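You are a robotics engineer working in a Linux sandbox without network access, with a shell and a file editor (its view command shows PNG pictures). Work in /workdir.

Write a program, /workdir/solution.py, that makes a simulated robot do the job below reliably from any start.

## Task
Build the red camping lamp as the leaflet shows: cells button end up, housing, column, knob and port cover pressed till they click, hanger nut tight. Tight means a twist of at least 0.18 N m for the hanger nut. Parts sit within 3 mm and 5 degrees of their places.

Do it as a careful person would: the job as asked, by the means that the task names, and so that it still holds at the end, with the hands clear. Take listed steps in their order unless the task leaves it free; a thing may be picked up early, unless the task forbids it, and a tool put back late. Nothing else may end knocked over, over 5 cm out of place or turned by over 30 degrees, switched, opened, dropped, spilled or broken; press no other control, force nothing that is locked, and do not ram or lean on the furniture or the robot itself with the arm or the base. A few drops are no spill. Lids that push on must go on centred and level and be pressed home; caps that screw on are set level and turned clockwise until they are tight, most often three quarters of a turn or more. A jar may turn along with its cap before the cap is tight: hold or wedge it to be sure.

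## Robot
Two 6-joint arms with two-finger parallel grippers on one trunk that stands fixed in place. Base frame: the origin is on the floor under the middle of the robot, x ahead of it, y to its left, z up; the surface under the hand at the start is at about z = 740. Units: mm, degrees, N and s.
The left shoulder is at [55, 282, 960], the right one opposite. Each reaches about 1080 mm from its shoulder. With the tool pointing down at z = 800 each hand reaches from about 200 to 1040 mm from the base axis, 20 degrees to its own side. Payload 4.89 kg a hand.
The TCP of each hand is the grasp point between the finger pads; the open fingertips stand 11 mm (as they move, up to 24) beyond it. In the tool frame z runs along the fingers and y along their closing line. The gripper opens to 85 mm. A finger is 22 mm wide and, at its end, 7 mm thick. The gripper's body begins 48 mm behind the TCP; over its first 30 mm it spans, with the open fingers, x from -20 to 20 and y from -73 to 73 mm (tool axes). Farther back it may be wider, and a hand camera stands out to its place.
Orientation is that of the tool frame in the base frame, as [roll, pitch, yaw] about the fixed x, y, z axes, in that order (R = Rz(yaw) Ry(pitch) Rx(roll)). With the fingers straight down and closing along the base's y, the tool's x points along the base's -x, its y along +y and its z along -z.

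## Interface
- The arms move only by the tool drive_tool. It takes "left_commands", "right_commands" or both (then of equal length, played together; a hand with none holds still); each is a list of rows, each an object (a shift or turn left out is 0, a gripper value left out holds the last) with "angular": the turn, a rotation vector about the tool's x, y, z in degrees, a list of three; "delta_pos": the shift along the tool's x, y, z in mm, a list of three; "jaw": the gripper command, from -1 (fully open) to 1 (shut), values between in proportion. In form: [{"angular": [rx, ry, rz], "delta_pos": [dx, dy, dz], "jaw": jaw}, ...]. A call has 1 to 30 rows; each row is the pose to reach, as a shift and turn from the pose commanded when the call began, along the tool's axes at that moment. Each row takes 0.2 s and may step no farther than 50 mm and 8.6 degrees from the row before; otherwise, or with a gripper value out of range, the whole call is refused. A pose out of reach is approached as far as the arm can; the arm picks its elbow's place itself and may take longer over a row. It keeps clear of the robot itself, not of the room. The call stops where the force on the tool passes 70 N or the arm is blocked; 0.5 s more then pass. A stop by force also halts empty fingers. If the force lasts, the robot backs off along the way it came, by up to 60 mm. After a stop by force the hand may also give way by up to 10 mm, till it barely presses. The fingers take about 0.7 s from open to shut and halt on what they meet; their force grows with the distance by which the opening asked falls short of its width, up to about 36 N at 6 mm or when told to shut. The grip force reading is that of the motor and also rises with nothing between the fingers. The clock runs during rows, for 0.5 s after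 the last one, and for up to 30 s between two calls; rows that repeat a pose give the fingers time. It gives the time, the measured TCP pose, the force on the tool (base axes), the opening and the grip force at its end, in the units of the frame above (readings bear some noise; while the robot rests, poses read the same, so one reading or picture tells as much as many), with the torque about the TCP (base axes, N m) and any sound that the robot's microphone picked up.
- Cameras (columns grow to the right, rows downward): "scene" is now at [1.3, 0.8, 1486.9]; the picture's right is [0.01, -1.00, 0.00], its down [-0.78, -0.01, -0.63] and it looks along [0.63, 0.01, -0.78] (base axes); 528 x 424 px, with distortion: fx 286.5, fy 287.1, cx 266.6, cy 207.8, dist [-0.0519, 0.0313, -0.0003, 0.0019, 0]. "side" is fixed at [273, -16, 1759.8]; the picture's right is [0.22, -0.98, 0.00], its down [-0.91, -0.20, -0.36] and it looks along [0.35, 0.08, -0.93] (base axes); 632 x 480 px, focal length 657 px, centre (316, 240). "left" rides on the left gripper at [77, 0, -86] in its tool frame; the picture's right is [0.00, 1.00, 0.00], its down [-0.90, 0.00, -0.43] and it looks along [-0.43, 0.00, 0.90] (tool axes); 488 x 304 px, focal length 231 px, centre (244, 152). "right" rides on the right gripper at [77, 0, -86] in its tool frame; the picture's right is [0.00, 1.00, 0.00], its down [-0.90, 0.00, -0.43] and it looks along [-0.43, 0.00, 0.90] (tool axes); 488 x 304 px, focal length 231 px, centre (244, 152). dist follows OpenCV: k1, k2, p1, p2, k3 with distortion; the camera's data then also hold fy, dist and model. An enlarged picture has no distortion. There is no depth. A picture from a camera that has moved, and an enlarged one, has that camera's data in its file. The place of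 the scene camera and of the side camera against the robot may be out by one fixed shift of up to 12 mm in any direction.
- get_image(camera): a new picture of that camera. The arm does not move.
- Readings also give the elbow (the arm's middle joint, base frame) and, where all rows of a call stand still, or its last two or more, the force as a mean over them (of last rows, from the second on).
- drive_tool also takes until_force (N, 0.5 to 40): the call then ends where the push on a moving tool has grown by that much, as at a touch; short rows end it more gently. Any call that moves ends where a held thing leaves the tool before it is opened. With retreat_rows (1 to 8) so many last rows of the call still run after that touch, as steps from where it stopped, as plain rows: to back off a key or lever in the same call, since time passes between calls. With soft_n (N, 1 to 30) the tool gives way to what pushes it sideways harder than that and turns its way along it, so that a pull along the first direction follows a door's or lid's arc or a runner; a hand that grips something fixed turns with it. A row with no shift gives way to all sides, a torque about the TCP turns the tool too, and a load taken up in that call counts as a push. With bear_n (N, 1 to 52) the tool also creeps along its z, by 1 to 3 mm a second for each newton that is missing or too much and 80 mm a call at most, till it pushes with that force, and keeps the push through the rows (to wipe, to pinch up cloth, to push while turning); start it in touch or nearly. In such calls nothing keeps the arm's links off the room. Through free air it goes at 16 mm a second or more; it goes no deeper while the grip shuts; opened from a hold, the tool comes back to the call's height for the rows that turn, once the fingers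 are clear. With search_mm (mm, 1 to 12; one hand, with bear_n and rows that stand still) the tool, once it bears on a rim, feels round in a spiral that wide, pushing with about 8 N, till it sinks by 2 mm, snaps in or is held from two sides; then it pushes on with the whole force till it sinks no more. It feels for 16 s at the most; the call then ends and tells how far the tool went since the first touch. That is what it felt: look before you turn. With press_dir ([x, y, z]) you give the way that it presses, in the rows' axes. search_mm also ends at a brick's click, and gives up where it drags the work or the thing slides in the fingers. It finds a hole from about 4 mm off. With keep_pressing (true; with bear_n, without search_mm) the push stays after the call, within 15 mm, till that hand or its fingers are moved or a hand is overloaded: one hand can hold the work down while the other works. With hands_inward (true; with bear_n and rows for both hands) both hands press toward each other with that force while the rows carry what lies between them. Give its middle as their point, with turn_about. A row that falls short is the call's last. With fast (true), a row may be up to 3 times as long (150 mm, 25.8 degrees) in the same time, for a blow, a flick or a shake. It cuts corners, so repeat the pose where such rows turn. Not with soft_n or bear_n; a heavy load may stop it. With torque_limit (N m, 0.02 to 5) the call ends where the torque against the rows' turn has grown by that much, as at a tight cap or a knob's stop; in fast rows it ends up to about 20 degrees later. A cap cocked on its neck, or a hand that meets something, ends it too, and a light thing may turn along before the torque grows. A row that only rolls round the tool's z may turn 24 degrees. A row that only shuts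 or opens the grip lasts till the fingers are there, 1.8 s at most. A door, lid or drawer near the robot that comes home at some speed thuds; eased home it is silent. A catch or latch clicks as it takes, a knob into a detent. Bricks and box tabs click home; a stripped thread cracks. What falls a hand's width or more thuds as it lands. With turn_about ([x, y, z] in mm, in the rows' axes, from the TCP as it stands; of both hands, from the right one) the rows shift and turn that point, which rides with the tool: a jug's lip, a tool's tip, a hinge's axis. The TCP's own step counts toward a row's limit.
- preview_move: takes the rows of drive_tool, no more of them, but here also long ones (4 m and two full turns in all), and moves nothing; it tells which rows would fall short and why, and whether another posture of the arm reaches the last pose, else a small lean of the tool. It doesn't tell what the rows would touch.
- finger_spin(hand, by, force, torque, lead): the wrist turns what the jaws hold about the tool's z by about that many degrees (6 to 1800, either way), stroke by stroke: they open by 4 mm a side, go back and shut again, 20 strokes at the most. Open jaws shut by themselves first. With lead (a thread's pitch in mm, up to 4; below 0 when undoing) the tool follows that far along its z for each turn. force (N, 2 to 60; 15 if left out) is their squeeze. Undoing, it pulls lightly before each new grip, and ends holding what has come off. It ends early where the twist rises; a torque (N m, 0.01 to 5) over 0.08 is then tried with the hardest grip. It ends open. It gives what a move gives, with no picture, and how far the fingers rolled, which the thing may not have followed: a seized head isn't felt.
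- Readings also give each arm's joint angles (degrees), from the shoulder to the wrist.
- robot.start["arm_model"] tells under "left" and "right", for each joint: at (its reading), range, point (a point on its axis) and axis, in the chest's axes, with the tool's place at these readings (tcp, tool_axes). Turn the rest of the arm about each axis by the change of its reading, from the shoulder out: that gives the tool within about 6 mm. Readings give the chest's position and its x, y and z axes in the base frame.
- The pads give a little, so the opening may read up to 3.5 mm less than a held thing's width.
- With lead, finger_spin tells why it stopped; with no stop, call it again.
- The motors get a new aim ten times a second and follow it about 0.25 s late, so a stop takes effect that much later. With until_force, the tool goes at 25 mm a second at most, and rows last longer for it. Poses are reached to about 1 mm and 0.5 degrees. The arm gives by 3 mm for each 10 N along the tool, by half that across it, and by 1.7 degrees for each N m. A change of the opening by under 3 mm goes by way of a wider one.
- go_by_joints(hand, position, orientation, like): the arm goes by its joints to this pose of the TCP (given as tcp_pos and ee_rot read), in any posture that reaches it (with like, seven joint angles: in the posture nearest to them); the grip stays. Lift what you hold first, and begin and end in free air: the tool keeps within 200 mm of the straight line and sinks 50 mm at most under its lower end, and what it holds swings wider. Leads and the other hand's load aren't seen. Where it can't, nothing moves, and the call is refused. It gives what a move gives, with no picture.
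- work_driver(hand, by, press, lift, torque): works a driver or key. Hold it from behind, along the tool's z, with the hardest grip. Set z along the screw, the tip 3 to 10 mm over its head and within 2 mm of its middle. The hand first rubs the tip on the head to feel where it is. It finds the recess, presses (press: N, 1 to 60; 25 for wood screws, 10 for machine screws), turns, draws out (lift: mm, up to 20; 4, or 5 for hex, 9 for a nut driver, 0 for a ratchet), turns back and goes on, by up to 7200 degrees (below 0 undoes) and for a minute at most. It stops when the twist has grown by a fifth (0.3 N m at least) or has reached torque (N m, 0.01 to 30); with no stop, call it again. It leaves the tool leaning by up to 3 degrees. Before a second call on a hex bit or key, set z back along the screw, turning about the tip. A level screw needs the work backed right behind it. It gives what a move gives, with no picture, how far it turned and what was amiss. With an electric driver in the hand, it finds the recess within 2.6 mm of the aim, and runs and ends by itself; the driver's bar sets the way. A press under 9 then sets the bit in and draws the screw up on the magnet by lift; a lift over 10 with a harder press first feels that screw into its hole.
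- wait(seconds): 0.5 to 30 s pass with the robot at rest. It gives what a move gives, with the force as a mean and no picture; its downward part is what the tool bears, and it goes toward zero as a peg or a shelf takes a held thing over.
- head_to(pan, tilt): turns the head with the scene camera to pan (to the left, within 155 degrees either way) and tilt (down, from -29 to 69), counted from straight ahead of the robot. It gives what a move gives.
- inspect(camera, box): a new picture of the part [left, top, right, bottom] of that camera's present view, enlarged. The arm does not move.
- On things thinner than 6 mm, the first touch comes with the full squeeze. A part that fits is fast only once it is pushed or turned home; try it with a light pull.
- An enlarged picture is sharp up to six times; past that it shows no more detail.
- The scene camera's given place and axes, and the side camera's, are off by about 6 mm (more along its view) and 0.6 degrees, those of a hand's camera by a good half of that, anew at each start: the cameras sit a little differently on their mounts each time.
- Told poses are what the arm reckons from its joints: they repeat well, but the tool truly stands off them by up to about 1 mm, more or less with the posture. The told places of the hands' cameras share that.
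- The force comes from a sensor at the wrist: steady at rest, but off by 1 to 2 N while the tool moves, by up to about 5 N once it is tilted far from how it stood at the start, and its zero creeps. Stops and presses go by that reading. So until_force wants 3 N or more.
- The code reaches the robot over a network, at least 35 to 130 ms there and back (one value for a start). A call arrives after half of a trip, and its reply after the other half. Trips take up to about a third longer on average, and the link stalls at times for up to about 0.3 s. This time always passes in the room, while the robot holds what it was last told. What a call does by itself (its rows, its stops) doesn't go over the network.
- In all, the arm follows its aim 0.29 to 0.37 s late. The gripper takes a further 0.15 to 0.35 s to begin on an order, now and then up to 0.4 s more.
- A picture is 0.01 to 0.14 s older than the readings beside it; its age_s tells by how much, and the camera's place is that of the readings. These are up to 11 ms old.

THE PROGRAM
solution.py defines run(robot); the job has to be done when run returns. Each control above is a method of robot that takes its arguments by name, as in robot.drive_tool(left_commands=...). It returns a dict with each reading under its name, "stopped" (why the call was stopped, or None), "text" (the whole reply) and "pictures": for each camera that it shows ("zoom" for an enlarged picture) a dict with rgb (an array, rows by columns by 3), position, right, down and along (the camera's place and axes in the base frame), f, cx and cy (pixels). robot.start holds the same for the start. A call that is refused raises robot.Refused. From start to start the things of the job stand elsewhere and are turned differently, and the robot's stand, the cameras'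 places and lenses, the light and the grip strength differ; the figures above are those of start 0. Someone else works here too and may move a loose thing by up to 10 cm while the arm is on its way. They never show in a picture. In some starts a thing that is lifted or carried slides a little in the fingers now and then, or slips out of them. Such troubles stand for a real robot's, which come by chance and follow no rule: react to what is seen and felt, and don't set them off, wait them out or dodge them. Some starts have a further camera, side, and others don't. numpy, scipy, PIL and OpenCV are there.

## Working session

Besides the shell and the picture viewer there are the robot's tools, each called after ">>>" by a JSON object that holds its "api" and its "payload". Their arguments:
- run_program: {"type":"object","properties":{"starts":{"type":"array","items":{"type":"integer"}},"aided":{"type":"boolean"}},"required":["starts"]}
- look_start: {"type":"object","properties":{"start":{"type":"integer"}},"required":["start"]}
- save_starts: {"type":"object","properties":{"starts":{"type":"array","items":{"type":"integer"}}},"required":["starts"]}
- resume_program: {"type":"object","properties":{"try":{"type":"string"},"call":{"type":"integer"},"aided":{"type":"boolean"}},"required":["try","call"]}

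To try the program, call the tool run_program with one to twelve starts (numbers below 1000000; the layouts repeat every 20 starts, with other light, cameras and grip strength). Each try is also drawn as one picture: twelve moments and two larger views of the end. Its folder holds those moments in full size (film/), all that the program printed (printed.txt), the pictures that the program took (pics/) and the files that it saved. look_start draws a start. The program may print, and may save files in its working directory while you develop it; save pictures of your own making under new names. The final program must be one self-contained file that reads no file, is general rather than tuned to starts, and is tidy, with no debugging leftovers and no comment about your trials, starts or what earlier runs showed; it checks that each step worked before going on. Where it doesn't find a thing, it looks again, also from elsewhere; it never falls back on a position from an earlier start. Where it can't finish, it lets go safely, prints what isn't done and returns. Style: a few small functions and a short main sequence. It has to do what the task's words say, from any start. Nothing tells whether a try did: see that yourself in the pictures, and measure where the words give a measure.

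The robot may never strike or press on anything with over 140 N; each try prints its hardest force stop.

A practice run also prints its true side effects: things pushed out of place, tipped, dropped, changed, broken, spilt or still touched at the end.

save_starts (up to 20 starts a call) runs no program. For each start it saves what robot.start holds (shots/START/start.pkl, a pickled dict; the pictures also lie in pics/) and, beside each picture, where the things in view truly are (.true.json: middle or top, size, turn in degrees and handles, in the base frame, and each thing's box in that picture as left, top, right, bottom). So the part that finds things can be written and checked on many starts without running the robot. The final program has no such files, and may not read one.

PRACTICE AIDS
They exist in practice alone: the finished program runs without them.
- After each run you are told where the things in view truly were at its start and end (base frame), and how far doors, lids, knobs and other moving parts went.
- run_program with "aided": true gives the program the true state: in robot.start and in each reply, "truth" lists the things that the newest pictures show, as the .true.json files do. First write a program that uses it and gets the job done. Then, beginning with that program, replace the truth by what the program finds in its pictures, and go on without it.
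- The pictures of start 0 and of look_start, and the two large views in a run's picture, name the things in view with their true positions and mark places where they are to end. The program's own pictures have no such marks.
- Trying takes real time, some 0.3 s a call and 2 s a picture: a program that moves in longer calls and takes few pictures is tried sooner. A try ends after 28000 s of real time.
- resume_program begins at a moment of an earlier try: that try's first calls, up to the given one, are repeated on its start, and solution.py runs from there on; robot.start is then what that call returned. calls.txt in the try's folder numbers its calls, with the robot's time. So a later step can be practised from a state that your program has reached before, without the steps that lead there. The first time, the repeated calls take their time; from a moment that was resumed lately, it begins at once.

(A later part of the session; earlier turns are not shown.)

```bash
cd /workdir; cat src/f_steps.py
```

```text
# ---------------------------------------------------------------- getting a part into a hand

# The tool's pose in the part's frame, the width between the pads, and how far these reach over the part.
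Grasp = namedtuple("Grasp", "tool width depth")


def grasp_at(part, tips):
    """The grasp with the fingertips at this pose in the part's frame."""
    points = apply(inv(tips), part.shape.points)
    points = points[(np.abs(points[:, 0]) < 11) & (points[:, 2] < 0)]
    half = np.abs(points[:, 1]).max(initial=0)
    depth = min(-points[side * points[:, 1] > half - 1.5, 2].min(initial=0) for side in (-1, 1))
    return Grasp(tips @ pose((0, 0, -tip(min(85, 2 * half)))), 2 * half, depth)


def mounting_grasps(part):
    """From the part's upper end. The board is held off its middle, so that the fingers pass the cells."""
    tips = top_down((0, -3, part.grip), 90) if part.shape is BOARD else top_down((0, 0, part.grip))
    return [grasp_at(part, turn @ tips) for turn in part.turns]


def passing_grasps(part):
    """From above, on the lower end of a part that lies or is overturned."""
    hilt = part.grip - 3.5 if part.grip >= 8 else 7
    if part.at[2, 2] < -0.7:
        return [grasp_at(part, turn @ pose((0, 0, min(hilt, 15)))) for turn in yaws(min(part.symmetry, 90))]
    x, y, z = apply(part.at, (0, 0, min(hilt - 11, part.shape.size / 2)))
    place = x, y, max(TABLE + 1.2, z - 12)
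    return [grasp_at(part, inv(part.at) @ top_down(place, heading(part.at[:, 2]) + yaw)) for yaw in (0, 180)]


def shifting_grasps(part):
    """Leaning if need be; a part that lies may also be taken near an end, or by its highest bit."""
    standing, lying = part.at[2, 2] > 0.7, abs(part.at[2, 2]) < 0.7
    height = part.at[2, 3] + part.grip if standing else part.middle[2] - 12
    end, top = np.ptp(part.shape.corners[:, 2]) / 2 - 5, part.corners[:, 2].max()
    spots = [(0, height), *product((-end, end) if lying else (), (height, top - 3.2))]
    frame = level((*part.middle[:2], 0), heading(part.at[:, 2 if lying else 0]))
    turns = yaws(15 if standing and len(part.turns) > 2 else 90)
    places = [pose((x, 0, max(z, TABLE + 1.2 + abs(lean) / 5.5))) @ turn @ pose(turn=(0, 180 + lean, 0))
              for (x, z), turn, lean in product(spots, turns, (0, -10, 10, -20, 20, -35, 35))]
    return [grasp_at(part, inv(part.at) @ frame @ place) for place in places]


def rescuing_grasps(part):
    """From any side, at several points along the axis of a part that has gone astray or lies in a tight place."""
    length, top = part.shape.corners[:, 2].max(), part.corners[:, 2].max()
    spots = apply(part.at, [(0, 0, z) for z in np.linspace(4, length - 4, int(length / 15) + 2)])
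    spots = [(x, y, max(z + rise, top - 28)) for (x, y, z), rise in product(spots, (-2, 3))]
    places = [level((x, y, max(z, TABLE + 1.2 + abs(lean) / 5.5)), heading(part.at[:, 2])) @ turn
              @ pose(turn=(0, 180 + lean, 0))
              for (x, y, z), turn, lean in product(spots, yaws(15), (0, -20, 20, -35, 35, -50, 50))]
    return [grasp_at(part, inv(part.at) @ place) for place in places]


def hover(part, grasp):
    """The tool's pose over the part, from where it looks at it."""
    tool = part.at @ grasp.tool
    return raised(tool, max(part.corners[:, 2].max() + 35, TABLE + 90) + tip(grasp.width) - tool[2, 3])


def grasp_cost(bench, hand, part, grasp):
    tool = part.at @ grasp.tool
    if grasp.width > 70 or grasp.depth < 2 or not (hand.reaches(tool) and hand.reaches(hover(part, grasp))):
        return np.inf
    return (hand.effort(tool) + 20 * (1 + tool[2, 2]) - tool[1, 3] * hand.side / 300 + 30 / grasp.depth ** 2
            + crowding(gripper(round(grasp.width + CLEARANCE)), tool, bench.obstacles(part)))


def seat_cost(bench, hand, part, hold, seat):
    """The cost of bringing the part, held like this, to its seat at this turn."""
    tool = lowest_pose(bench, bench.lamp.at @ seat @ inv(hold))
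    if not (hand.reaches(tool) and hand.reaches(raised(tool, part.entry + 25))):
        return np.inf
    effort = hand.posture(tool)[2] / 30 if part.shape is NUT else hand.effort(tool)
    return effort + crowding(gripper(round(np.ptp(part.shape.corners[:, 1]) + CLEARANCE)), tool, bench.obstacles(part))


def seats(part):
    return [pose(part.seat) @ turn for turn in part.turns]


def lowest_pose(bench, tool):
    """The tool's pose, or as near to it as the lamp's top lets the palm come."""
    return raised(tool, max(0, bench.lamp.corners[:, 2].max() - 44 - tool[2, 3]))


def palm_is_down(bench, hand):
    return lowest_pose(bench, raised(hand.tool, -3))[2, 3] > hand.tool[2, 3] - 2


def can_mount(bench, hand, part):
    hold = inv(mounting_grasps(part)[0].tool)
    return any(seat_cost(bench, hand, part, hold, seat) < np.inf for seat in seats(part))


def plan_pick(bench, part):
    """A hand, its grasp, and what it has to do with the part before that can be mounted."""
    def cost(plan):
        return grasp_cost(bench, plan[0], part, plan[1]) + 4 * (plan[2] is set_down)

    mounters = [hand for hand in bench.hands if can_mount(bench, hand, part)]
    if not mounters:
        raise Failed(f"no hand can bring the {part.name} to the lamp")
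    if part.at[2, 2] > 0.7:
        plans = [*product(mounters, mounting_grasps(part), [None])]
    else:
        plans = [*product(map(bench.other, mounters), passing_grasps(part), [hand_over])]
    plans += product(bench.hands, shifting_grasps(part), [set_down])
    plan = None if part.astray else cheapest(plans, cost)
    plan = plan or cheapest(product(bench.hands, rescuing_grasps(part), [set_down]), cost)
    if plan is None:
        raise Failed(f"no hand can get at the {part.name}")
    return plan


def grip(hand, part, grasp):
    """Comes down on the part and shuts the fingers."""
    tool = part.at @ grasp.tool
    hand.move(raised(tool, part.corners[:, 2].max() + 6 + tip(grasp.width) - tool[2, 3]))
    hand.feel(tool)
    if hand.tool[2, 3] > tool[2, 3] + 2:
        raise Failed(f"the fingers met something over the {part.name}")
    hand.take(part, part.at, grasp.width)


def pick(bench, part):
    """Lifts the part. Gives the hand and what it has to do next."""
    part.sought_at = part.middle
    for _ in range(4):
        hand, grasp, sequel = plan_pick(bench, part)
        expected = part.at
        bench.visit(hand, hover(part, grasp), grasp.width + CLEARANCE)
        bench.examine(hand, part)
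        if (apart(expected, part.at) < (8, 12)).all() and grasp_cost(bench, hand, part, grasp) < np.inf:
            break
    else:
        raise Failed(f"the {part.name} looks different each time")
    grip(hand, part, grasp)
    hand.move(raised(hand.tool, 25), step=10)
    return hand, sequel


def check_hold(hand):
    """Measures how the part sits in the fingers."""
    shape = hand.part.shape
    view = hand.look(apply(hand.held, shape.corners), 8)
    view.blockers.pop()
    pivot = hand.tool @ pose((0, 0, tip(hand.opening) - 5))
    slides = grid(x=range(-5, 6), z=range(-4, 11), ry=range(-12, 13, 2))
    kept = fit(view, shape, hand.held, pivot, (0.4, 0.3, 0.5, 0.3, 0.5, 0.5))
    slid = search(view, shape, hand.held, pivot, (3, 0.3, 3, 0.5, 4, 2), slides)
    found = kept if kept.share > slid.share - 0.08 else slid
    if found.share < 0.45:
        raise Failed(f"the {hand.part.name} doesn't show in the hand")
    hand.hold = inv(hand.tool) @ found.at


def wrong_end(hand):
    """Tells whether a round part sits end for end in the fingers, and corrects the hold if so."""
    shape = hand.part.shape
    view = hand.look(apply(hand.held, shape.corners), 15)
    view.blockers.pop()
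    kept, flipped = (search(view, shape, at, at, (1, 1, 3, 2, 2, 1), grid(z=range(-13, 14)))
                     for at in (hand.held, hand.held @ pose((0, 0, shape.corners[:, 2].max()), (180, 0, 0))))
    if flipped.share > kept.share + 0.05 and flipped.merit > 1.1 * kept.merit:
        hand.hold = inv(hand.tool) @ flipped.at
        return True
    return False


def set_down(bench, hand):
    """Puts the part down, as it is held, at a free place that both hands reach."""
    part, room = hand.part, Shape([cylinder(30, 0, 120, corners=12)])
    places = [pose((x, y, TABLE)) for x in range(420, 700, 20) for y in range(-200, 201, 20)]
    place = cheapest(places, lambda place: crowding(room, place, bench.obstacles(), 70) + max(
        other.effort(place @ top_down((0, 0, 150))) for other in bench.hands) / 10)
    part.at, shape = hand.held, hand.bulk
    rest = pose((*-part.middle[:2], 25 - apply(hand.tool, shape.corners)[:, 2].min())) @ hand.tool
    tool = cheapest([] if place is None else [place @ turn @ rest for turn in yaws(30)],
                    lambda tool: hand.effort(tool) + crowding(shape, raised(tool, -25), bench.obstacles()))
    if tool is None:
        raise Failed(f"there is no room to put the {part.name} down")
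    bench.visit(hand, tool)
    with suppress(Failed):
        check_hold(hand)
    hand.feel(raised(hand.tool, -60))
    part.at = raised(hand.held, TABLE - apply(hand.held, part.shape.corners)[:, 2].min())
    hand.let_go(part.corners[:, 2].max() + 15)


def rescue(bench, part):
    """Lifts a part off what it has fallen on, gripping it as deep as the fingers get, and puts it on the table."""
    hand, grasp, _ = plan_pick(bench, part)
    bench.visit(hand, hover(part, grasp), grasp.width + CLEARANCE)
    hand.feel(raised(part.at @ grasp.tool, -8))
    hand.move(raised(hand.tool, 1.5))
    hand.take(part, part.at, grasp.width)
    hand.move(raised(hand.tool, 25), step=10)
    set_down(bench, hand)


def meeting(giver, taker, grasp):
    """The giver's pose in free air in which both hands are at ease for the taker's grasp."""
    def cost(tool):
        other = tool @ giver.hold @ grasp.tool
        bend = min(giver.posture(tool)[1], taker.posture(other)[1])
        return giver.effort(tool) + taker.effort(other) + 20 * other[2, 2] - 5 * bend

    lean = np.degrees(np.arccos((giver.hold @ grasp.tool)[2, 2].clip(-1, 1))) / 2
    return cheapest([level((520, 0, 1050), yaw) @ pose(turn=(-lean * giver.side, 0, 0)) @ top_down((0, 0, 25), roll)
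                     for yaw in range(-45, 46, 15) for roll in range(0, 360, 15)], cost)


def hand_over(bench, giver):
    """Passes the part to the other hand, which takes it from its upper end."""
    part, taker = giver.part, bench.other(giver)
    grasp = cheapest(mounting_grasps(part), lambda grasp: crowding(
        gripper(round(grasp.width + CLEARANCE)), giver.hold @ grasp.tool, [(gripper(round(giver.opening)), np.eye(4))]))
    offer = grasp and meeting(giver, taker, grasp)
    if offer is None:
        raise Failed(f"the {part.name} can't be passed on")
    bench.visit(giver, offer)
    check_hold(giver)
    bench.travel(taker, giver.held @ grasp.tool @ pose((0, 0, -45)), grasp.width + CLEARANCE + 3)
    shape = part.shape.joined(pads(giver.opening), inv(giver.hold))
    view = taker.look(apply(giver.held, part.shape.corners), 15, [(fingers(round(giver.opening)), giver.tool)])
    pivot = pose(apply(giver.held, part.shape.corners.mean(0)))
    found = search(view, shape, giver.held, pivot, (1.2, 1.2, 1.2, 0.4, 0.4, 0.4), grid(*[range(-3, 4)] * 3))
    if found.share < 0.4:
        raise Failed(f"the {taker.name} hand doesn't see the {part.name}")
    taker.move(found.at @ grasp.tool @ pose((0, 0, -22)))
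    taker.feel(found.at @ grasp.tool)
    taker.take(part, found.at, grasp.width)
    giver.part = None
    giver.set_opening(giver.opening + CLEARANCE + 5)
    giver.move(giver.tool @ pose((0, 0, -70)), step=20)
    bench.park(giver)


def fetch(bench, part):
    """Gets the part into a hand that can mount it."""
    for _ in range(3):
        hand, sequel = pick(bench, part)
        if sequel:
            sequel(bench, hand)
        if sequel is hand_over and part.symmetry == ROUND and wrong_end(bench.other(hand)):
            hand_over(bench, bench.other(hand))
        if bench.holder(part):
            return
    raise Failed(f"the {part.name} can't be gripped for mounting")


# ---------------------------------------------------------------- mounting

def check_lamp(bench, hand, reach):
    """Measures where the lamp stands, within so many mm of where it stood."""
    lamp = bench.lamp
    view = hand.look(lamp.corners, 5, bench.obstacles(lamp))
    found = settle(view, lamp.shape, lamp.at, reach, reach / 2)
    found = fit(view, lamp.shape, found.at, pose(found.at[:3, 3]), (2, 2, 1, 0, 0, 2), reaches=(0.8, 0.5, 0.3))
    if found.share < 0.45:
        raise Failed("the lamp is not where it was")
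    lamp.at = found.at


def line_up(bench, hand):
    """Brings the part just over its place on the lamp."""
    part = hand.part
    seat = cheapest(seats(part), lambda seat: seat_cost(bench, hand, part, hand.hold, seat))
    if seat is None:
        raise Failed(f"the {hand.name} hand can't bring the {part.name} to the lamp")

    def over(height):
        return raised(bench.lamp.at @ seat @ inv(hand.hold), height)

    high = bench.overhead(hand, over(part.entry + 25), hand.bulk)
    if apart(high, over(part.entry + 25))[0] > 20:
        bench.visit(hand, high)
        check_lamp(bench, hand, 8)
        hand.move(over(part.entry + 25))
    else:
        bench.visit(hand, over(part.entry + 25))
    check_hold(hand)
    check_lamp(bench, hand, 5)
    hand.move(over(part.entry + 10), step=20)
    for height in (6, 3):
        goal = over(part.entry + height)
        if norm((goal - hand.tool)[:2, 3]) < 0.45:
            goal[:2, 3] = hand.tool[:2, 3]
        hand.move(goal)


def gap(bench, part, at):
    """How far this pose of the part is over its seat."""
    return at[2, 3] - bench.lamp.at[2, 3] - part.seat[2]


def insert(bench, hand):
    """Lowers the part till it touches. If that is early, it is pushed on, or its hole is felt for."""
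    def lower():
        hand.feel(lowest_pose(bench, raised(hand.tool, -gap(bench, hand.part, hand.held) - 8)))

    def early():
        return not (hand.clicked or palm_is_down(bench, hand)) and gap(bench, hand.part, hand.held) > 3

    hand.clicked = False
    lower()
    if not palm_is_down(bench, hand):
        hand.press(10)
    if early() and hand.force[2] < 5:
        lower()
    if early():
        hand.press(10, search_mm=3)


def press_home(bench, hand):
    """Presses the part till it clicks, if it is one that does, and checks that it is home."""
    part = hand.part
    for force in (20, 30):
        if part.clicks and not hand.clicked and gap(bench, part, hand.held) < 3:
            hand.press(force)
    if not hand.clicked and not -5 < gap(bench, part, hand.held) < (1 if part.clicks else 3):
        raise Failed(f"the {part.name} didn't go home")


def screw(hand, angle, **options):
    """Turns the nut clockwise about its axis, as far as the wrist can. Gives the angle that it went."""
    start, axis = hand.roll, pose(hand.held[:3, 3])
    angle = min(angle, 165 - start)
    hand.move(*[axis @ level((0, 0, 0), -turned) @ inv(axis) @ hand.tool
                for turned in np.linspace(0, angle, int(abs(angle) / 7.9) + 2)[1:]], **options)
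    return hand.roll - start


def regrip(hand, height):
    """Takes the nut, which has come down to this height, anew by its eye, with the wrist turned back."""
    nut, at = hand.part, level((*hand.held[:2, 3], height), heading(hand.held[:, 0]))
    grasps = [grasp_at(nut, top_down((0, 0, 19), yaw)) for yaw in (0, 180)]
    grasp = cheapest(grasps, lambda grasp: (hand.posture(at @ grasp.tool)[2] + 168) % 360)
    hand.let_go(height + 22, nut.shape.size)
    hand.spin(hand.posture(at @ grasp.tool)[2] - hand.roll)
    hand.move(at @ grasp.tool)
    hand.take(nut, at, grasp.width)


def tighten(hand):
    """Screws the nut down till it takes well over the twist that counts as tight.
    A push on the nut's shoulder keeps the lamp from turning along."""
    top, turned = hand.held[2, 3], screw(hand, 330, bear_n=8, torque_limit=0.1)
    while turned < (THREAD / PITCH + 2) * 360:
        regrip(hand, top - PITCH * turned / 360)
        hand.press(30)
        turned += screw(hand, 330, bear_n=30, torque_limit=0.12)
        while hand.roll < 162:
            turned += screw(hand, 5, bear_n=30)
            if hand.twist > 1.8 * TIGHT:
                return
    raise Failed("the nut doesn't get tight")


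def mount(bench, hand):
    """Makes the part fast in its place, lets go and looks at it.
    Where the column's top is in the palm's way, the part slides down the rest of the column."""
    part = hand.part
    insert(bench, hand)
    if palm_is_down(bench, hand):
        check_lamp(bench, hand, 3)
    else:
        press_home(bench, hand)
    part.at = cheapest([bench.lamp.at @ seat for seat in seats(part)], lambda at: apart(at, hand.held)[1])
    try:
        if part.shape is NUT:
            tighten(hand)
            part.at = raised(hand.held, -gap(bench, part, hand.held) - THREAD)
    finally:
        hand.let_go(max(bench.lamp.corners[:, 2].max(), part.corners[:, 2].max()) + 15)
    view = hand.look(part.corners, 8, bench.obstacles(part))
    found = search(view, part.shape, part.at, part.at, (1.5, 1.5, 1, 1, 1, 1), grid(*[np.arange(-3.5, 3.6, 0.7)] * 2))
    if found.share < 0.4 or (apart(part.at, found.at) > (4.5, 6)).any():
        raise Failed(f"the {part.name} doesn't show in its seat")


def find_on_lamp(bench, hand, part):
    """The part's pose if it shows in or over its seat, or else None."""
    poses = [bench.lamp.at @ pose(part.seat) @ turn for turn in yaws(15 if part.shape is NUT else 360, 180)]
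    corners = apply(poses[0], part.shape.corners)
    view = hand.look(np.vstack([corners, corners + (0, 0, part.entry)]), 10, bench.obstacles(part))
    heights = grid(z=np.arange(-THREAD if part.shape is NUT else 0, part.entry + 3))
    fits = [search(view, part.shape, at, at, (1, 1, 3, 2, 2, 3), heights) for at in poses]
    return best([(0.6, None)] + [(found.share, found.at) for found in fits])[1]
```

```bash
cd /workdir; cat src/g_main.py src/b_parts.py
```

```text
# ---------------------------------------------------------------- the job

def look_at_lamp(bench, part):
    """Takes a close look at the lamp. Gives the part's pose if it is in or over its seat."""
    top = (*bench.lamp.middle[:2], bench.lamp.corners[:, 2].max() + 110)
    poses = [(hand, top_down(top, yaw)) for hand in bench.hands if not hand.part for yaw in (0, 45, -45)]
    choice = cheapest(poses, lambda choice: choice[0].effort(choice[1]) - top[1] * choice[0].side / 300
                      + crowding(gripper(85), choice[1], bench.obstacles()))
    if choice:
        bench.visit(*choice, 85)
        bench.examine(choice[0], bench.lamp)
        if part.touched and not bench.holder(part):
            return find_on_lamp(bench, choice[0], part)


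def look_round(bench, part):
    """Surveys the table, from other sides too while the part is missing. Tells whether it is in or over its seat."""
    views, in_vain = [], part.sought_at
    part.sought_at = None
    bench.lamp.colours += part.colours * part.touched
    for yaw in (0, 110, -110):
        views += bench.sweep(yaw)
        part.at, part.astray = None, False
        bench.survey(views)
        if bench.leaflet.at is None or bench.lamp.at is None:
            continue
        at = look_at_lamp(bench, part)
        if at is not None or bench.holder(part):
            part.at = at
            return at is not None
        if part.at is not None and in_vain is not None:
            if norm(part.middle - in_vain) < 15 or part.touched and part.rating < 0.4:
                part.at, part.touched = None, True
        if part.at is None and part.touched:
            bench.trace(views, part)
        if part.at is not None:
            return False
    raise Failed(f"the leaflet, the lamp or the {part.name} isn't found")


def build_in(bench, part, attempt):
    """Fetches and mounts the part, or goes on from where a mishap has left it."""
    if (attempt or part.at is None) and look_round(bench, part):
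        if abs(gap(bench, part, part.at)) < 2 and not part.clicks and part.shape is not NUT:
            return
        hand, grasp, _ = plan_pick(bench, part)
        bench.visit(hand, hover(part, grasp), grasp.width + CLEARANCE)
        grip(hand, part, grasp)
    else:
        if part.astray:
            rescue(bench, part)
            raise Failed(f"the {part.name} had to be put back on the table")
        if bench.holder(part) and attempt > 1:
            set_down(bench, bench.holder(part))
        if not bench.holder(part):
            fetch(bench, part)
        line_up(bench, bench.holder(part))
    mount(bench, bench.holder(part))


def persist(step, attempts=12):
    """Repeats the step till it works; it is told how often it has been tried before."""
    for attempt in range(attempts):
        try:
            return step(attempt)
        except Failed as mishap:
            print(f"Mishap: {mishap}.")
    raise Failed("too many mishaps")


def get_ready(bench, hand, attempt):
    hand.home[2, 3] = 1000 + 15 * attempt
    bench.travel(hand, hand.home, 85)
    hand.calibrate()


def withdraw(bench, hand, attempt):
    if hand.part:
        set_down(bench, hand)
    bench.park(hand)


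def run(robot):
    bench = Bench(robot)
    try:
        for hand in bench.hands:
            persist(partial(get_ready, bench, hand))
        for part in bench.parts:
            persist(partial(build_in, bench, part))
            bench.add(part)
        print("The lamp is built.")
    except Failed:
        print("Not mounted:", ", ".join(part.name for part in bench.parts if part in bench.things))
    for hand in bench.hands:
        with suppress(Failed):
            persist(partial(withdraw, bench, hand), 2)
# ---------------------------------------------------------------- the things on the table
# Each shape has its origin under its middle and z up, as it stands in the finished lamp.

AXIS = -18.0
ROUND = 15
THREAD, PITCH, TIGHT = 5.7, 1.0, 0.18  # the nut's way down, the way for each turn, and the twist in N m
LEAFLET = Shape([(oblong(420, 193, 0), oblong(420, 4, 265))])
CELL_STAND = Shape([block(200, 50, 0, 21)])
COLUMN_STAND = Shape([block(50, 50, 0, 15)])
BASE = Shape([block(120, 86, 3, 25, rounding=7), cylinder(2.9, 25, 35, x=40, y=-20, corners=16)],
             [circle(33.5, 32, AXIS), circle(9.65, 25, AXIS - 12.5, 7), circle(9.65, 25, AXIS + 12.5, 7),
              oblong(30.7, 2.6, 25, AXIS, -14.4), oblong(12.7, 5.15, 25, 40, 20)])
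CELL = Shape([cylinder(9.15, 0.5, 64.3)], [circle(7.3, 65), circle(3.7, 65.5)])
BOARD = Shape([block(30, 1.8, 0, 56), block(14, 9.8, 39, 53)],
              [upright(oblong(8, 10, 2.9, -7, 28)), upright(oblong(7, 6, 2.9, 6.5, 28))]
              + [upright(oblong(2.4, 7.4, 0.95, x, 4)) for x in np.arange(-11, 12, 4.4)])
COVER = Shape([block(11.8, 4.4, 0, 7.5), block(18, 12, 7.8, 16, rounding=2.6)],
              [oblong(16, 10, 17, rounding=1.6)])
KNOB = Shape([cylinder(10.5, 0, 14.5)], [circle(9, 16), circle(3.2, 0)])
HOUSING = Shape([cylinder(29, 1.2, 65)], [circle(25.9, 0), circle(27.8, 0), circle(27.6, 65)])
COLUMN = Shape([cylinder(5.9, 0, 9), cylinder(8.95, 9, 84.2), cylinder(2.9, 84.2, 104.5, corners=16)],
               [circle(8.2, 85)])
RING = Shape([cylinder(18, 0, 12)], [circle(9.75, 0), circle(18, 2.1), circle(18, 9.9), circle(9.75, 12)])
CONE = Shape([cylinder(21, 0, 8), cylinder(21, 8, 19, 12.5)], [circle(9.8, 0), circle(9.8, 19)])
DIFFUSER = Shape([cylinder(26, 0, 74)], [circle(23.4, 0), circle(23.4, 74)])
HOOD = Shape([cylinder(29, 0, 8), cylinder(29, 8, 12, 10)], [circle(4.6, 0), circle(3.7, 12)])
NUT = Shape([cylinder(14.05, 0, 12, corners=12), [upright(line) for line in cylinder(12, -3, 3, y=25.5)]],
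            [upright(circle(8, side, y=25.5)) for side in (-3, 3)])

# Blueness, greenness and brightness, as logarithms against the table's.
COLOURS = {"dark": (-0.15, -0.02, -1.1), "pale": (-0.2, -0.01, -0.05), "green": (0.05, 0.4, -0.3),
           "blue": (0.55, -0.03, -0.4), "red": (-1.2, -0.45, -0.9), "yellow": (-1.3, 0.4, 0.1),
           "brown": (-1.0, 0.03, -0.5)}
PALE, WARM = 1, (4, 5, 6)

# How a thing may rest: its turn from upright, and how high over the table.
STANDS, OVERTURNED, LIES = ((0, 0, 0), 0), ((180, 0, 0), 0), ((90, 0, 0), 0)
ON_EDGE, ON_SLANT, IN_STAND = ((0, 90, 0), 0), ((128, 0, 0), 0), ((0, 0, 0), 7)
ON_CHIP, ON_EYE = ((-84, 0, 0), 0), ((113, 0, 0), 0)


@dataclass(eq=False)
class Thing:
    name: str
    shape: Shape
    colours: tuple
    symmetry: int  # the least turn about its z after which it looks the same
    rests: tuple  # the likeliest first
    at: np.ndarray = field(default=None, init=False)
    rating: float = field(default=0.0, init=False)  # how well it showed there in the last survey

    @property
    def corners(self):
        return apply(self.at, self.shape.corners)

    @property
    def middle(self):
        return (self.corners.min(0) + self.corners.max(0)) / 2

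    def ways_to_rest(self):
        """For each rest, its odds and its poses at all yaws, with the middle over the origin."""
        for turn, height in self.rests:
            corners = apply(pose(turn=turn), self.shape.corners)
            low, high = corners.min(0), corners.max(0)
            rest = pose((*-(low + high)[:2] / 2, TABLE + height - min(0, low[2])), turn)
            odds = 1.3 if (turn, height) == self.rests[0] else 1
            yield odds, [at @ rest for at in yaws(15, self.symmetry if abs(rest[2, 2]) > 0.9 else 360)]


@dataclass(eq=False)
class Part(Thing):
    seat: tuple  # where its origin belongs on the base
    entry: float  # how far over its seat it first meets the lamp
    grip: float  # how far over its origin the fingertips hold it for mounting
    clicks: bool = False
    touched: bool = False
    sought_at: np.ndarray = None  # where a hand has set out for it and not got it
    astray: bool = False  # it has fallen on or against something

    @property
    def turns(self):
        """The turns about its z in which it can be gripped and mounted."""
        return yaws(ROUND if self.shape is NUT else self.symmetry)


def parts_in_order():
    """The parts in the order of the leaflet."""
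    tumbles = (STANDS, OVERTURNED, LIES)
    return [
        Part("first cell", CELL, ("green",), ROUND, tumbles, (AXIS - 12.5, 7, 5.5), 19.5, 48),
        Part("second cell", CELL, ("green",), ROUND, tumbles, (AXIS + 12.5, 7, 5.5), 19.5, 48),
        Part("board", BOARD, ("blue",), 360, (ON_CHIP, ON_EDGE), (AXIS, -14.4, 9.5), 15.5, 40),
        Part("port cover", COVER, ("pale", "dark"), 180, (*tumbles, ON_EDGE), (40, 20, 19), 6, 10, clicks=True),
        Part("knob", KNOB, ("yellow",), ROUND, tumbles, (40, -20, 26), 10, 8, clicks=True),
        Part("housing", HOUSING, ("red",), ROUND, tumbles, (AXIS, 0, 26.3), 48, 42, clicks=True),
        Part("column", COLUMN, ("pale",), ROUND, (IN_STAND, STANDS, LIES), (AXIS, 0, 77.3), 9, 58, clicks=True),
        Part("ring", RING, ("dark",), ROUND, (STANDS, LIES), (AXIS, 0, 86.2), 96, 4),
        Part("cone", CONE, ("pale", "dark"), ROUND, (STANDS, OVERTURNED, ON_SLANT), (AXIS, 0, 98.2), 84, 2),
        Part("diffuser", DIFFUSER, ("pale", "dark"), ROUND, (STANDS, LIES), (AXIS, 0, 86.2), 96, 52),
        Part("hood", HOOD, ("red",), ROUND, tumbles, (AXIS, 0, 161), 21, 2),
        Part("nut", NUT, ("dark",), 180, (STANDS, LIES, ON_EDGE, ON_EYE), (AXIS, 0, 178.8), 4, 3),
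    ]
```

```bash
cd /workdir; cat src/d_hand.py src/e_bench.py src/x_dev.py
```

```text
# ---------------------------------------------------------------- the hands

CLEARANCE = 9.0  # by how much the open fingers are wider than a part
WALLS = np.array([(0, -1), (1, -1), (1, 0), (1, 1)])  # toward the right wall, a post, the back wall and a post
CAMERA = pose((77, 0, -86), (0, -25.57, 0)) @ pose(turn=(0, 0, 90))


def tip(opening):
    """How far the fingertips stand beyond the TCP."""
    return np.sqrt(57.5 ** 2 - (opening / 2 - 5.65) ** 2) - 33.65


def pads(opening):
    outline = np.vstack([oblong(22, 37.4, 0, rounding=5)[:10], oblong(22, 37.4, 0)[2:]])
    faces = [(-opening / 2 - 6.7, -opening / 2 - 0.1), (opening / 2 + 0.1, opening / 2 + 6.7)]
    return Shape([[upright(outline + [0, tip(opening) - 18.7, face]) for face in pair] for pair in faces])


@lru_cache(None)
def fingers(opening):
    """The pads with what carries them."""
    backs = [block(15, 8, -50, tip(opening) - 5, y=side * (opening / 2 + 10)) for side in (-1, 1)]
    links = [block(36, 36, -60, tip(opening) - 38, y=side * (opening / 2 + 18)) for side in (-1, 1)]
    return Shape(pads(opening).solids + backs + links)


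@lru_cache(None)
def gripper(opening):
    """The whole hand, with its camera and the wrist."""
    return Shape(fingers(opening).solids + [block(40, 146, -78, -48), block(152, 76, -150, -70, x=19),
                                            cylinder(48, -300, -150, corners=12)])


def axes_of(picture):
    frame = pose(picture["position"])
    frame[:3, :3] = Rotation.from_matrix(np.c_[picture["right"], picture["down"], picture["along"]]).as_matrix()
    return frame


def between(start, end, step):
    """Poses from after the start to the end, at most so many mm and 8 degrees apart."""
    change = inv(start) @ end
    shift, turn = change[:3, 3], turn_of(change)
    count = int(max(norm(shift) / step, norm(turn) / 8)) + 1
    return [start @ pose(shift * k / count, turn * k / count) for k in range(1, count + 1)]


def jaw_for(opening):
    return float(np.clip(1 - (opening + 0.3) / 42.6, -1, 1)) if opening else 1.0


class Hand:
    def __init__(self, robot, name):
        self.robot, self.name = robot, name
        self.side = 1 if name == "left" else -1
        self.shoulder = np.add(robot.start["chest position"], robot.start["arm_model"][name]["point"][0])
        self.home = top_down((400, 430 * self.side, 1000))
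        self.limits = np.inf  # how far it may go toward the walls; the survey measures that
        self.mount, self.clicked = CAMERA, False
        self.part = self.hold = self.width = None
        self.read(robot.start, top_down((0, 0, 0)))

    def read(self, reply, aim):
        """Takes in the readings. Their angles are coarse, so the aim's turn counts where they agree."""
        self.reply = reply
        self.tool = pose(reply[self.name + "_tcp_pos"])
        self.tool[:3, :3] = Rotation.from_euler("xyz", reply[self.name + "_ee_rot"], degrees=True).as_matrix()
        if norm(turn_of(inv(aim) @ self.tool)) < 0.8:
            self.tool[:3, :3] = aim[:3, :3]
        self.opening = reply[self.name + "_opening"]
        self.force = np.array(reply[self.name + "_wrist_force"])
        self.twist = abs(reply[self.name + "_moment"][2])
        return reply

    @property
    def held(self):
        """The pose of the part in the hand."""
        return self.tool @ self.hold

    @property
    def bulk(self):
        """The shape of the hand with what it holds."""
        shape = gripper(round(self.opening))
        return shape.joined(self.part.shape, self.hold) if self.part else shape

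    @property
    def roll(self):
        return self.posture(self.tool)[2]

    def posture(self, tool):
        """For a pose of the tool: the forearm's end, the sine of the wrist's bend and the last joint's angle."""
        wrist = apply(tool, (0, 0, -242)) - self.shoulder
        heading = np.arctan2(wrist[1], wrist[0]) + self.side * np.arcsin(min(1, 133 / norm(wrist[:2])))
        across = np.array([-np.sin(heading), np.cos(heading), 0])
        link = np.cross(tool[:3, 2], across)
        forearm = self.shoulder + wrist + self.side * 133 * across - 100 * link / norm(link)
        return forearm, norm(link), np.degrees(np.arctan2(link @ tool[:3, 1], -link @ tool[:3, 0]))

    def reaches(self, tool):
        forearm, bend, roll = self.posture(tool)
        return 220 < norm(forearm - self.shoulder) < 805 and bend > 0.4 and abs(roll) < 170

    def effort(self, tool):
        """A cost for the turn of the last joint to this pose; infinite out of reach or near a wall."""
        forearm, _, roll = self.posture(tool)
        points = np.vstack([forearm - (0, 40, 0), apply(tool, gripper(85).corners)])
        if (points[:, :2] @ WALLS.T > self.limits).any() or not self.reaches(tool):
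            return np.inf
        return abs(roll) / 150 + abs(roll - self.roll) / 300

    def swing(self, start, end):
        """Poses from the start to the end, along which the last joint turns evenly."""
        first, last = self.posture(start)[2], self.posture(end)[2]
        count = int(max(norm(end[:3, 3] - start[:3, 3]) / 44, abs(last - first) / 6.5,
                        norm(end[:3, 2] - start[:3, 2]) * 13)) + 1
        path = [start]
        for share in np.arange(1, count + 1) / count:
            mixed = start + share * (end - start)
            lean = Rotation.align_vectors([mixed[:3, 2]], [path[-1][:3, 2]])[0]
            tool = pose(mixed[:3, 3])
            tool[:3, :3] = lean.as_matrix() @ path[-1][:3, :3]
            path.append(tool @ level((0, 0, 0), first + share * (last - first) - self.posture(tool)[2]))
        return path[1:]

    def drive(self, rows, aim=None, **options):
        try:
            reply = self.robot.drive_tool(**{self.name + "_commands": rows}, **options)
        except self.robot.Refused as refusal:
            raise Failed(refusal) from None
        self.read(reply, self.tool if aim is None else aim)
        self.clicked |= "snap" in reply["text"]
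        if self.part and self.opening < max(self.width - 5, 0.7):
            part, self.part = self.part, None
            self.set_opening(self.width + CLEARANCE)
            raise Failed(f"the {part.name} slipped out")
        return reply

    def move(self, *goals, step=45, opening=None, **options):
        """Goes through these poses in straight lines. Only a limit among the options may stop it."""
        path = [self.tool]
        for goal in goals:
            path += between(path[-1], goal, step)
        path = path[1:] + [path[-1]]
        jaw = {} if opening is None else {"jaw": jaw_for(opening)}
        origin = self.tool
        for first in range(0, len(path), 20):
            changes = [inv(origin) @ goal for goal in path[first:first + 20]]
            rows = [{"delta_pos": list(change[:3, 3]), "angular": list(turn_of(change)), **jaw} for change in changes]
            origin = origin @ changes[-1]
            if self.drive(rows, origin, **options)["stopped"]:
                if options:
                    return
                raise Failed(self.reply["stopped"])

    def feel(self, goal):
        """Goes slowly to the goal or to a touch."""
        self.move(goal, step=4, until_force=4)

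    def press(self, force, **options):
        """Pushes along the fingers."""
        self.drive([{}] * 6, bear_n=force, **options)

    def spin(self, angle):
        """Turns the last joint alone."""
        self.drive([{"angular": [0, 0, turned]} for turned in np.linspace(0, angle, int(abs(angle) / 23) + 2)])

    def set_opening(self, opening):
        self.drive([{"jaw": jaw_for(opening)}])

    def take(self, part, at, width):
        """Shuts the fingers on the part at this pose."""
        self.set_opening(0)
        if self.opening < 1 or abs(self.opening + 1 - width) > 3 and not part.astray:
            self.set_opening(width + CLEARANCE)
            raise Failed(f"the fingers missed the {part.name}")
        self.part, self.hold, self.width = part, inv(self.tool) @ at, self.opening
        part.touched, part.sought_at, part.astray = True, None, False

    def let_go(self, height, width=0):
        """Opens the fingers a little over their hold or this width, and lifts their tips to this height."""
        self.part, slack = None, max(0, self.force[2]) / 2  # a push leaves the aim deeper than the tool
        self.set_opening(max(self.opening, width) + CLEARANCE)
        lowest = apply(self.tool, pads(self.opening).corners)[:, 2].min()
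        self.move(raised(self.tool, max(0, height - lowest) + slack), step=20)

    def picture(self, box):
        """An enlarged picture from the hand's camera, in which the fingers and their load are in the way."""
        picture = self.robot.inspect(camera=self.name, box=[int(side) for side in box])["pictures"]["zoom"]
        self.tool[:3, :3] = axes_of(picture)[:3, :3] @ CAMERA[:3, :3].T
        load = [(self.part.shape, self.held)] if self.part else []
        return View(picture, self.tool @ self.mount, [(fingers(round(self.opening, 1)), self.tool.copy())] + load)

    def look(self, points, margin, blockers=()):
        """A picture of these points and a margin round them."""
        local = apply(inv(self.tool @ self.mount), points)
        pixels = local[:, :2] / local[:, 2:].clip(20) * 231 + [244, 152]
        border = 231 * margin / local[:, 2].clip(20).min()
        view = self.picture([*(pixels.min(0) - border).clip(0, [448, 264]),
                             *(pixels.max(0) + border).clip(40, [488, 304])])
        view.blockers += blockers
        return view

    def calibrate(self):
        """Finds how the camera truly sits on the hand, from the open fingers in its picture."""
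        shape, self.mount = pads(self.opening), CAMERA
        for reach in (9, 1):
            view = self.look(apply(self.tool, shape.corners), reach + 5)
            view.blockers.clear()
            shifts = range(-reach, reach + 1)
            fits = [search(view, shape, self.tool, view.camera, (4, 4, 4, 0.3, 0.3, 0.3), grid(shifts, shifts, [2 * z]))
                    for z in shifts]
            share, seen = best((found.share, found.at) for found in fits)
            self.mount = inv(seen) @ view.camera
        if share < 0.6:
            raise Failed(f"the {self.name} camera doesn't see its fingers")

# ---------------------------------------------------------------- the table

class Bench:
    """The two hands, and what is known of the things on the table."""

    def __init__(self, robot):
        self.hands = Hand(robot, "left"), Hand(robot, "right")
        self.leaflet = Thing("leaflet", LEAFLET, ("pale", "dark", "red"), 180, (STANDS,))
        self.lamp = Thing("base", BASE, ("dark",), 360, (STANDS,))
        self.parts, self.table = parts_in_order(), None
        # In the order of the search: what is large or plain in colour comes first, and the first cell after its twin.
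        self.things = [self.leaflet, self.lamp, Thing("cell stand", CELL_STAND, ("brown",), 180, (STANDS,)),
                       *sorted(self.parts[::-1], key=lambda part: (part.shape in (CONE, COVER), -part.shape.size)),
                       Thing("column stand", COLUMN_STAND, ("brown",), 90, (STANDS,))]

    def other(self, hand):
        return self.hands[hand is self.hands[0]]

    def holder(self, part):
        return next((hand for hand in self.hands if hand.part is part), None)

    def obstacles(self, *but):
        return [(thing.shape, thing.at) for thing in self.things
                if thing.at is not None and thing not in but and not self.holder(thing)]

    def overhead(self, hand, tool, shape):
        """The tool's pose when lifted over all but the leaflet, and drawn in as far as the reach requires."""
        top = max([TABLE + 110] + [apply(at, other.corners)[:, 2].max() for other, at in self.obstacles(self.leaflet)])
        tool = raised(tool, max(0, top + 25 - apply(tool, shape.corners)[:, 2].min()))
        inward = (hand.shoulder - tool[:3, 3]) * [1, 1, 0]
        poses = [pose(inward * pull / norm(inward)) @ tool for pull in range(0, 200, 20)]
        return next(filter(hand.reaches, poses), tool)

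    def travel(self, hand, goal, opening=None):
        """Goes up, across and down to the goal, well clear of everything."""
        shape, other = hand.bulk, self.other(hand)
        obstacles = self.obstacles() + [(other.bulk, other.tool)]
        start, end = self.overhead(hand, hand.tool, shape), self.overhead(hand, goal, shape)
        detours = [top_down((x, y * hand.side, max(start[2, 3], end[2, 3]))) for x, y in ((480, 150), (600, 400))]
        routes = [hand.swing(start, end)] + [hand.swing(start, via) + hand.swing(via, end) for via in detours]
        route = cheapest(routes, lambda route: sum(
            0.05 + crowding(shape, tool, obstacles, 22) if hand.reaches(tool) else np.inf for tool in route))
        if route is None:
            raise Failed(f"the {hand.name} hand finds no free way")
        hand.move(start, *route, goal, opening=opening)

    def park(self, hand):
        if apart(hand.tool, hand.home)[0] > 20:
            self.travel(hand, hand.home)

    def visit(self, hand, goal, opening=None):
        """Travels to the goal with the other hand out of the way."""
        self.park(self.other(hand))
        self.travel(hand, goal, opening)

    def sweep(self, yaw):
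        """Pictures of the whole table from high up."""
        views = []
        for hand in self.hands:
            for x, y in ((470, 385), (620, 385), (760, 385), (760, 130), (620, 130), (470, 130)):
                station = top_down((x, y * hand.side, 1040), yaw)
                if hand.reaches(station):
                    self.visit(hand, station, None if hand.part else 85)
                    views.append(hand.picture((50, 0, 438, 242)))
        return views

    def measure_table(self, views):
        """Finds how far the table goes, leaving out its far corners, where posts stand."""
        table = np.vstack([view.table_points() for view in views])
        outward = table[:, :2] @ WALLS.T
        limits = outward.max(0) + (-5, -90, 15, -90)
        self.table = table[(outward < limits).all(1)]
        for hand in self.hands:
            hand.limits = limits

    def survey(self, views):
        """Finds the things in these pictures. Those that haven't moved claim their pixels first."""
        self.measure_table(views)
        for view in views:
            view.begin_search(self.table)
        sought = [thing for thing in self.things if not self.holder(thing)]
        unmoved = [thing for thing in sought if thing.at is not None and claim(views, thing, 20)]
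        for thing in sought:
            if thing not in unmoved and not claim(views, thing):
                thing.at = None

    def trace(self, views, part):
        """Seeks a part that has fallen on or against something."""
        pieces = [(BASE, self.lamp.at, ("dark",))] + [(piece.shape, self.lamp.at @ pose(piece.seat), piece.colours)
                                                      for piece in self.parts if piece not in self.things]
        loose = [(thing.shape, thing.at, thing.colours) for thing in self.things if thing not in (part, self.lamp)]
        alike = [(shape, at) for shape, at, colours in pieces + loose
                 if at is not None and (part.colours[0] in colours or shape is CELL and part.shape is COVER)]
        for view in views:
            view.begin_search(self.table, alike)
        rating, at = find_astray(views, part, self.table, self.lamp)
        if rating > 0.3:
            part.at, part.astray = at, True

    def examine(self, hand, thing):
        """Finds from close by how the thing rests."""
        found = recognise(hand.look(thing.corners, 14, self.obstacles(thing)), thing)
        if found.share < (0.35 if thing is self.lamp else 0.47):
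            raise Failed(f"the {thing.name} is not where it was")
        thing.at = cheapest([found.at @ turn for turn in yaws(thing.symmetry)], lambda at: apart(at, thing.at)[1])

    def add(self, part):
        """Takes the part as a piece of the lamp."""
        self.things.remove(part)
        self.lamp.shape = self.lamp.shape.joined(part.shape, inv(self.lamp.at) @ part.at)
        self.lamp.colours += part.colours



# ---- development helpers
import sys as _sys
np.set_printoptions(suppress=True,linewidth=200)
_n=[0]; _t=[0]; _drawn=set(); _DRAW=True
def draw(view, tag, *items):
    if not _DRAW: return
    im=np.ascontiguousarray(((view.rgb/255)**.8*255).astype(np.uint8))
    for shape,at in items:
        for u in view.edges(shape,at)[1]:
            x,y=np.round(u).astype(int); im[y,x]=(0,255,0)
    _n[0]+=1
    cv2.imwrite(f'v{_n[0]:03d}_{tag}.jpg',im[...,::-1])
def fmt(T): return f'{T[:3,3].round(2)} {turn_of(T).round(1)}'
def heard(r):
    skip=('t:','left_','right_','chest','head pan','left joints','right joints')
    return ' | '.join(l for l in r['text'].split('\n') if not l.startswith(skip))
_log=open('log.txt','w') if __name__!='solution' else _sys.stdout
def log(*a): print(f'{_t[0]:6.1f}',*a,file=_log,flush=True)
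_print=print
def print(*a,**k):
    if 'file' not in k and _log is not _sys.stdout: _print(f'{_t[0]:6.1f} >>>',*a,file=_log,flush=True)
    _print(*a,**k)
_fit=fit
def fit(view,shape,at,*a,**k):
    r=_fit(view,shape,at,*a,**k); who=_sys._getframe(1).f_code.co_name
    if who=='search': who=_sys._getframe(2).f_code.co_name
    if who not in('settle','calibrate','<listcomp>'):
        log('   fit',who,'change',(r.at-at)[:3,3].round(2),turn_of(r.at@inv(at)).round(1),'share',round(r.share,2),r.merit); draw(view,who,(shape,r.at))
    return r
_rec=recognise
def recognise(view,thing):
    r=_rec(view,thing); log('   recognise',thing.name,fmt(r.at),'off',(r.at-thing.at)[:3,3].round(1),round(r.share,2),r.merit); draw(view,'rec_'+thing.name.split()[-1],(thing.shape,r.at)); return r
_drive=Hand.drive
def _d(self,rows,aim=None,**o):
    try: return _drive(self,rows,aim,**o)
    finally:
        r=self.reply; _t[0]=r['t']; h=heard(r); who=_sys._getframe(1).f_code.co_name
        err=None if aim is None else (self.tool-aim)[:3,3]
        if o or h or who!='move' or norm(err)>1.5:
            log('     ',self.name[0],who,o,self.tool[:3,3].round(1),'' if err is None else f'err {err.round(1)}','roll',round(self.posture(self.tool)[2]),'F',self.force,'Mz',r[self.name+'_moment'][2],'w',self.opening,h[:230])
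Hand.drive=_d
_plan=plan_pick
def plan_pick(b,p):
    h,g,s=_plan(b,p); T=p.at@g.tool
    log('  plan',p.name,h.name,s and s.__name__,'w',round(g.width,1),'d',round(g.depth,1),'lean',round(np.degrees(np.arccos(np.clip(-T[2,2],-1,1)))),'cost',round(grasp_cost(b,h,p,g),1),'at',p.middle.round()); return h,g,s
_lu=line_up
def line_up(b,h):
    _lu(b,h); log('  lined up',h.part.name,'gap',gap(b,h.part,h.held).round(1),'err',(h.held[:3,3]-apply(b.lamp.at,h.part.seat))[:2].round(2),'hold',fmt(h.hold),'lamp',fmt(b.lamp.at))
_ph=insert
def insert(b,h):
    p=h.part
    try: _ph(b,h)
    finally: log('  pressed',p.name,'gap',gap(b,p,h.held).round(1))
_sv=Bench.survey; _sn=[0]
def _s(self,views):
    _sv(self,views)
    log('  survey',' '.join(f"{t.name.split()[-1][:5]}{'None' if t.at is None else t.middle[:2].round().astype(int)}"+('' if t.at is None or t.at[2,2]>.7 else '!')+(f'({t.rating:.2f})' if t.rating<.55 else '') for t in self.things))
Bench.survey=_s
_tr=Bench.trace
def _t2(self,views,part):
    import pickle; _sn[0]+=1
    pickle.dump(dict(views=[(dict(rgb=v.rgb.astype(np.uint8),f=v.focal,cx=v.centre[0]+.5,cy=v.centre[1]+.5),v.camera,[(s.solids,a) for s,a in v.blockers]) for v in views],part=part.name,
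        things={t.name:(t.at,t.rating) for t in self.things},truth=globals().get('_truth')),open(f'survey{_sn[0]:02d}.pkl','wb'))
    _tr(self,views,part)
    log('  trace',_sn[0],'table rating',round(part.rating,2),part.astray and ('astray',part.name,apply(inv(self.lamp.at),part.middle).round(),'tilt',np.degrees(np.arccos(part.at[2,2])).round()))
Bench.trace=_t2
_fa=find_astray
def find_astray(v,p,*a):
    r=_fa(v,p,*a); log('   find_astray',round(r[0],2),'middle',apply(r[1],p.shape.corners).mean(0).round()); return r
_cal=Hand.calibrate
def _c(self):
    try: _cal(self)
    finally:
        log('   calibrate',self.name,fmt(inv(CAMERA)@self.mount))
Hand.calibrate=_c
```

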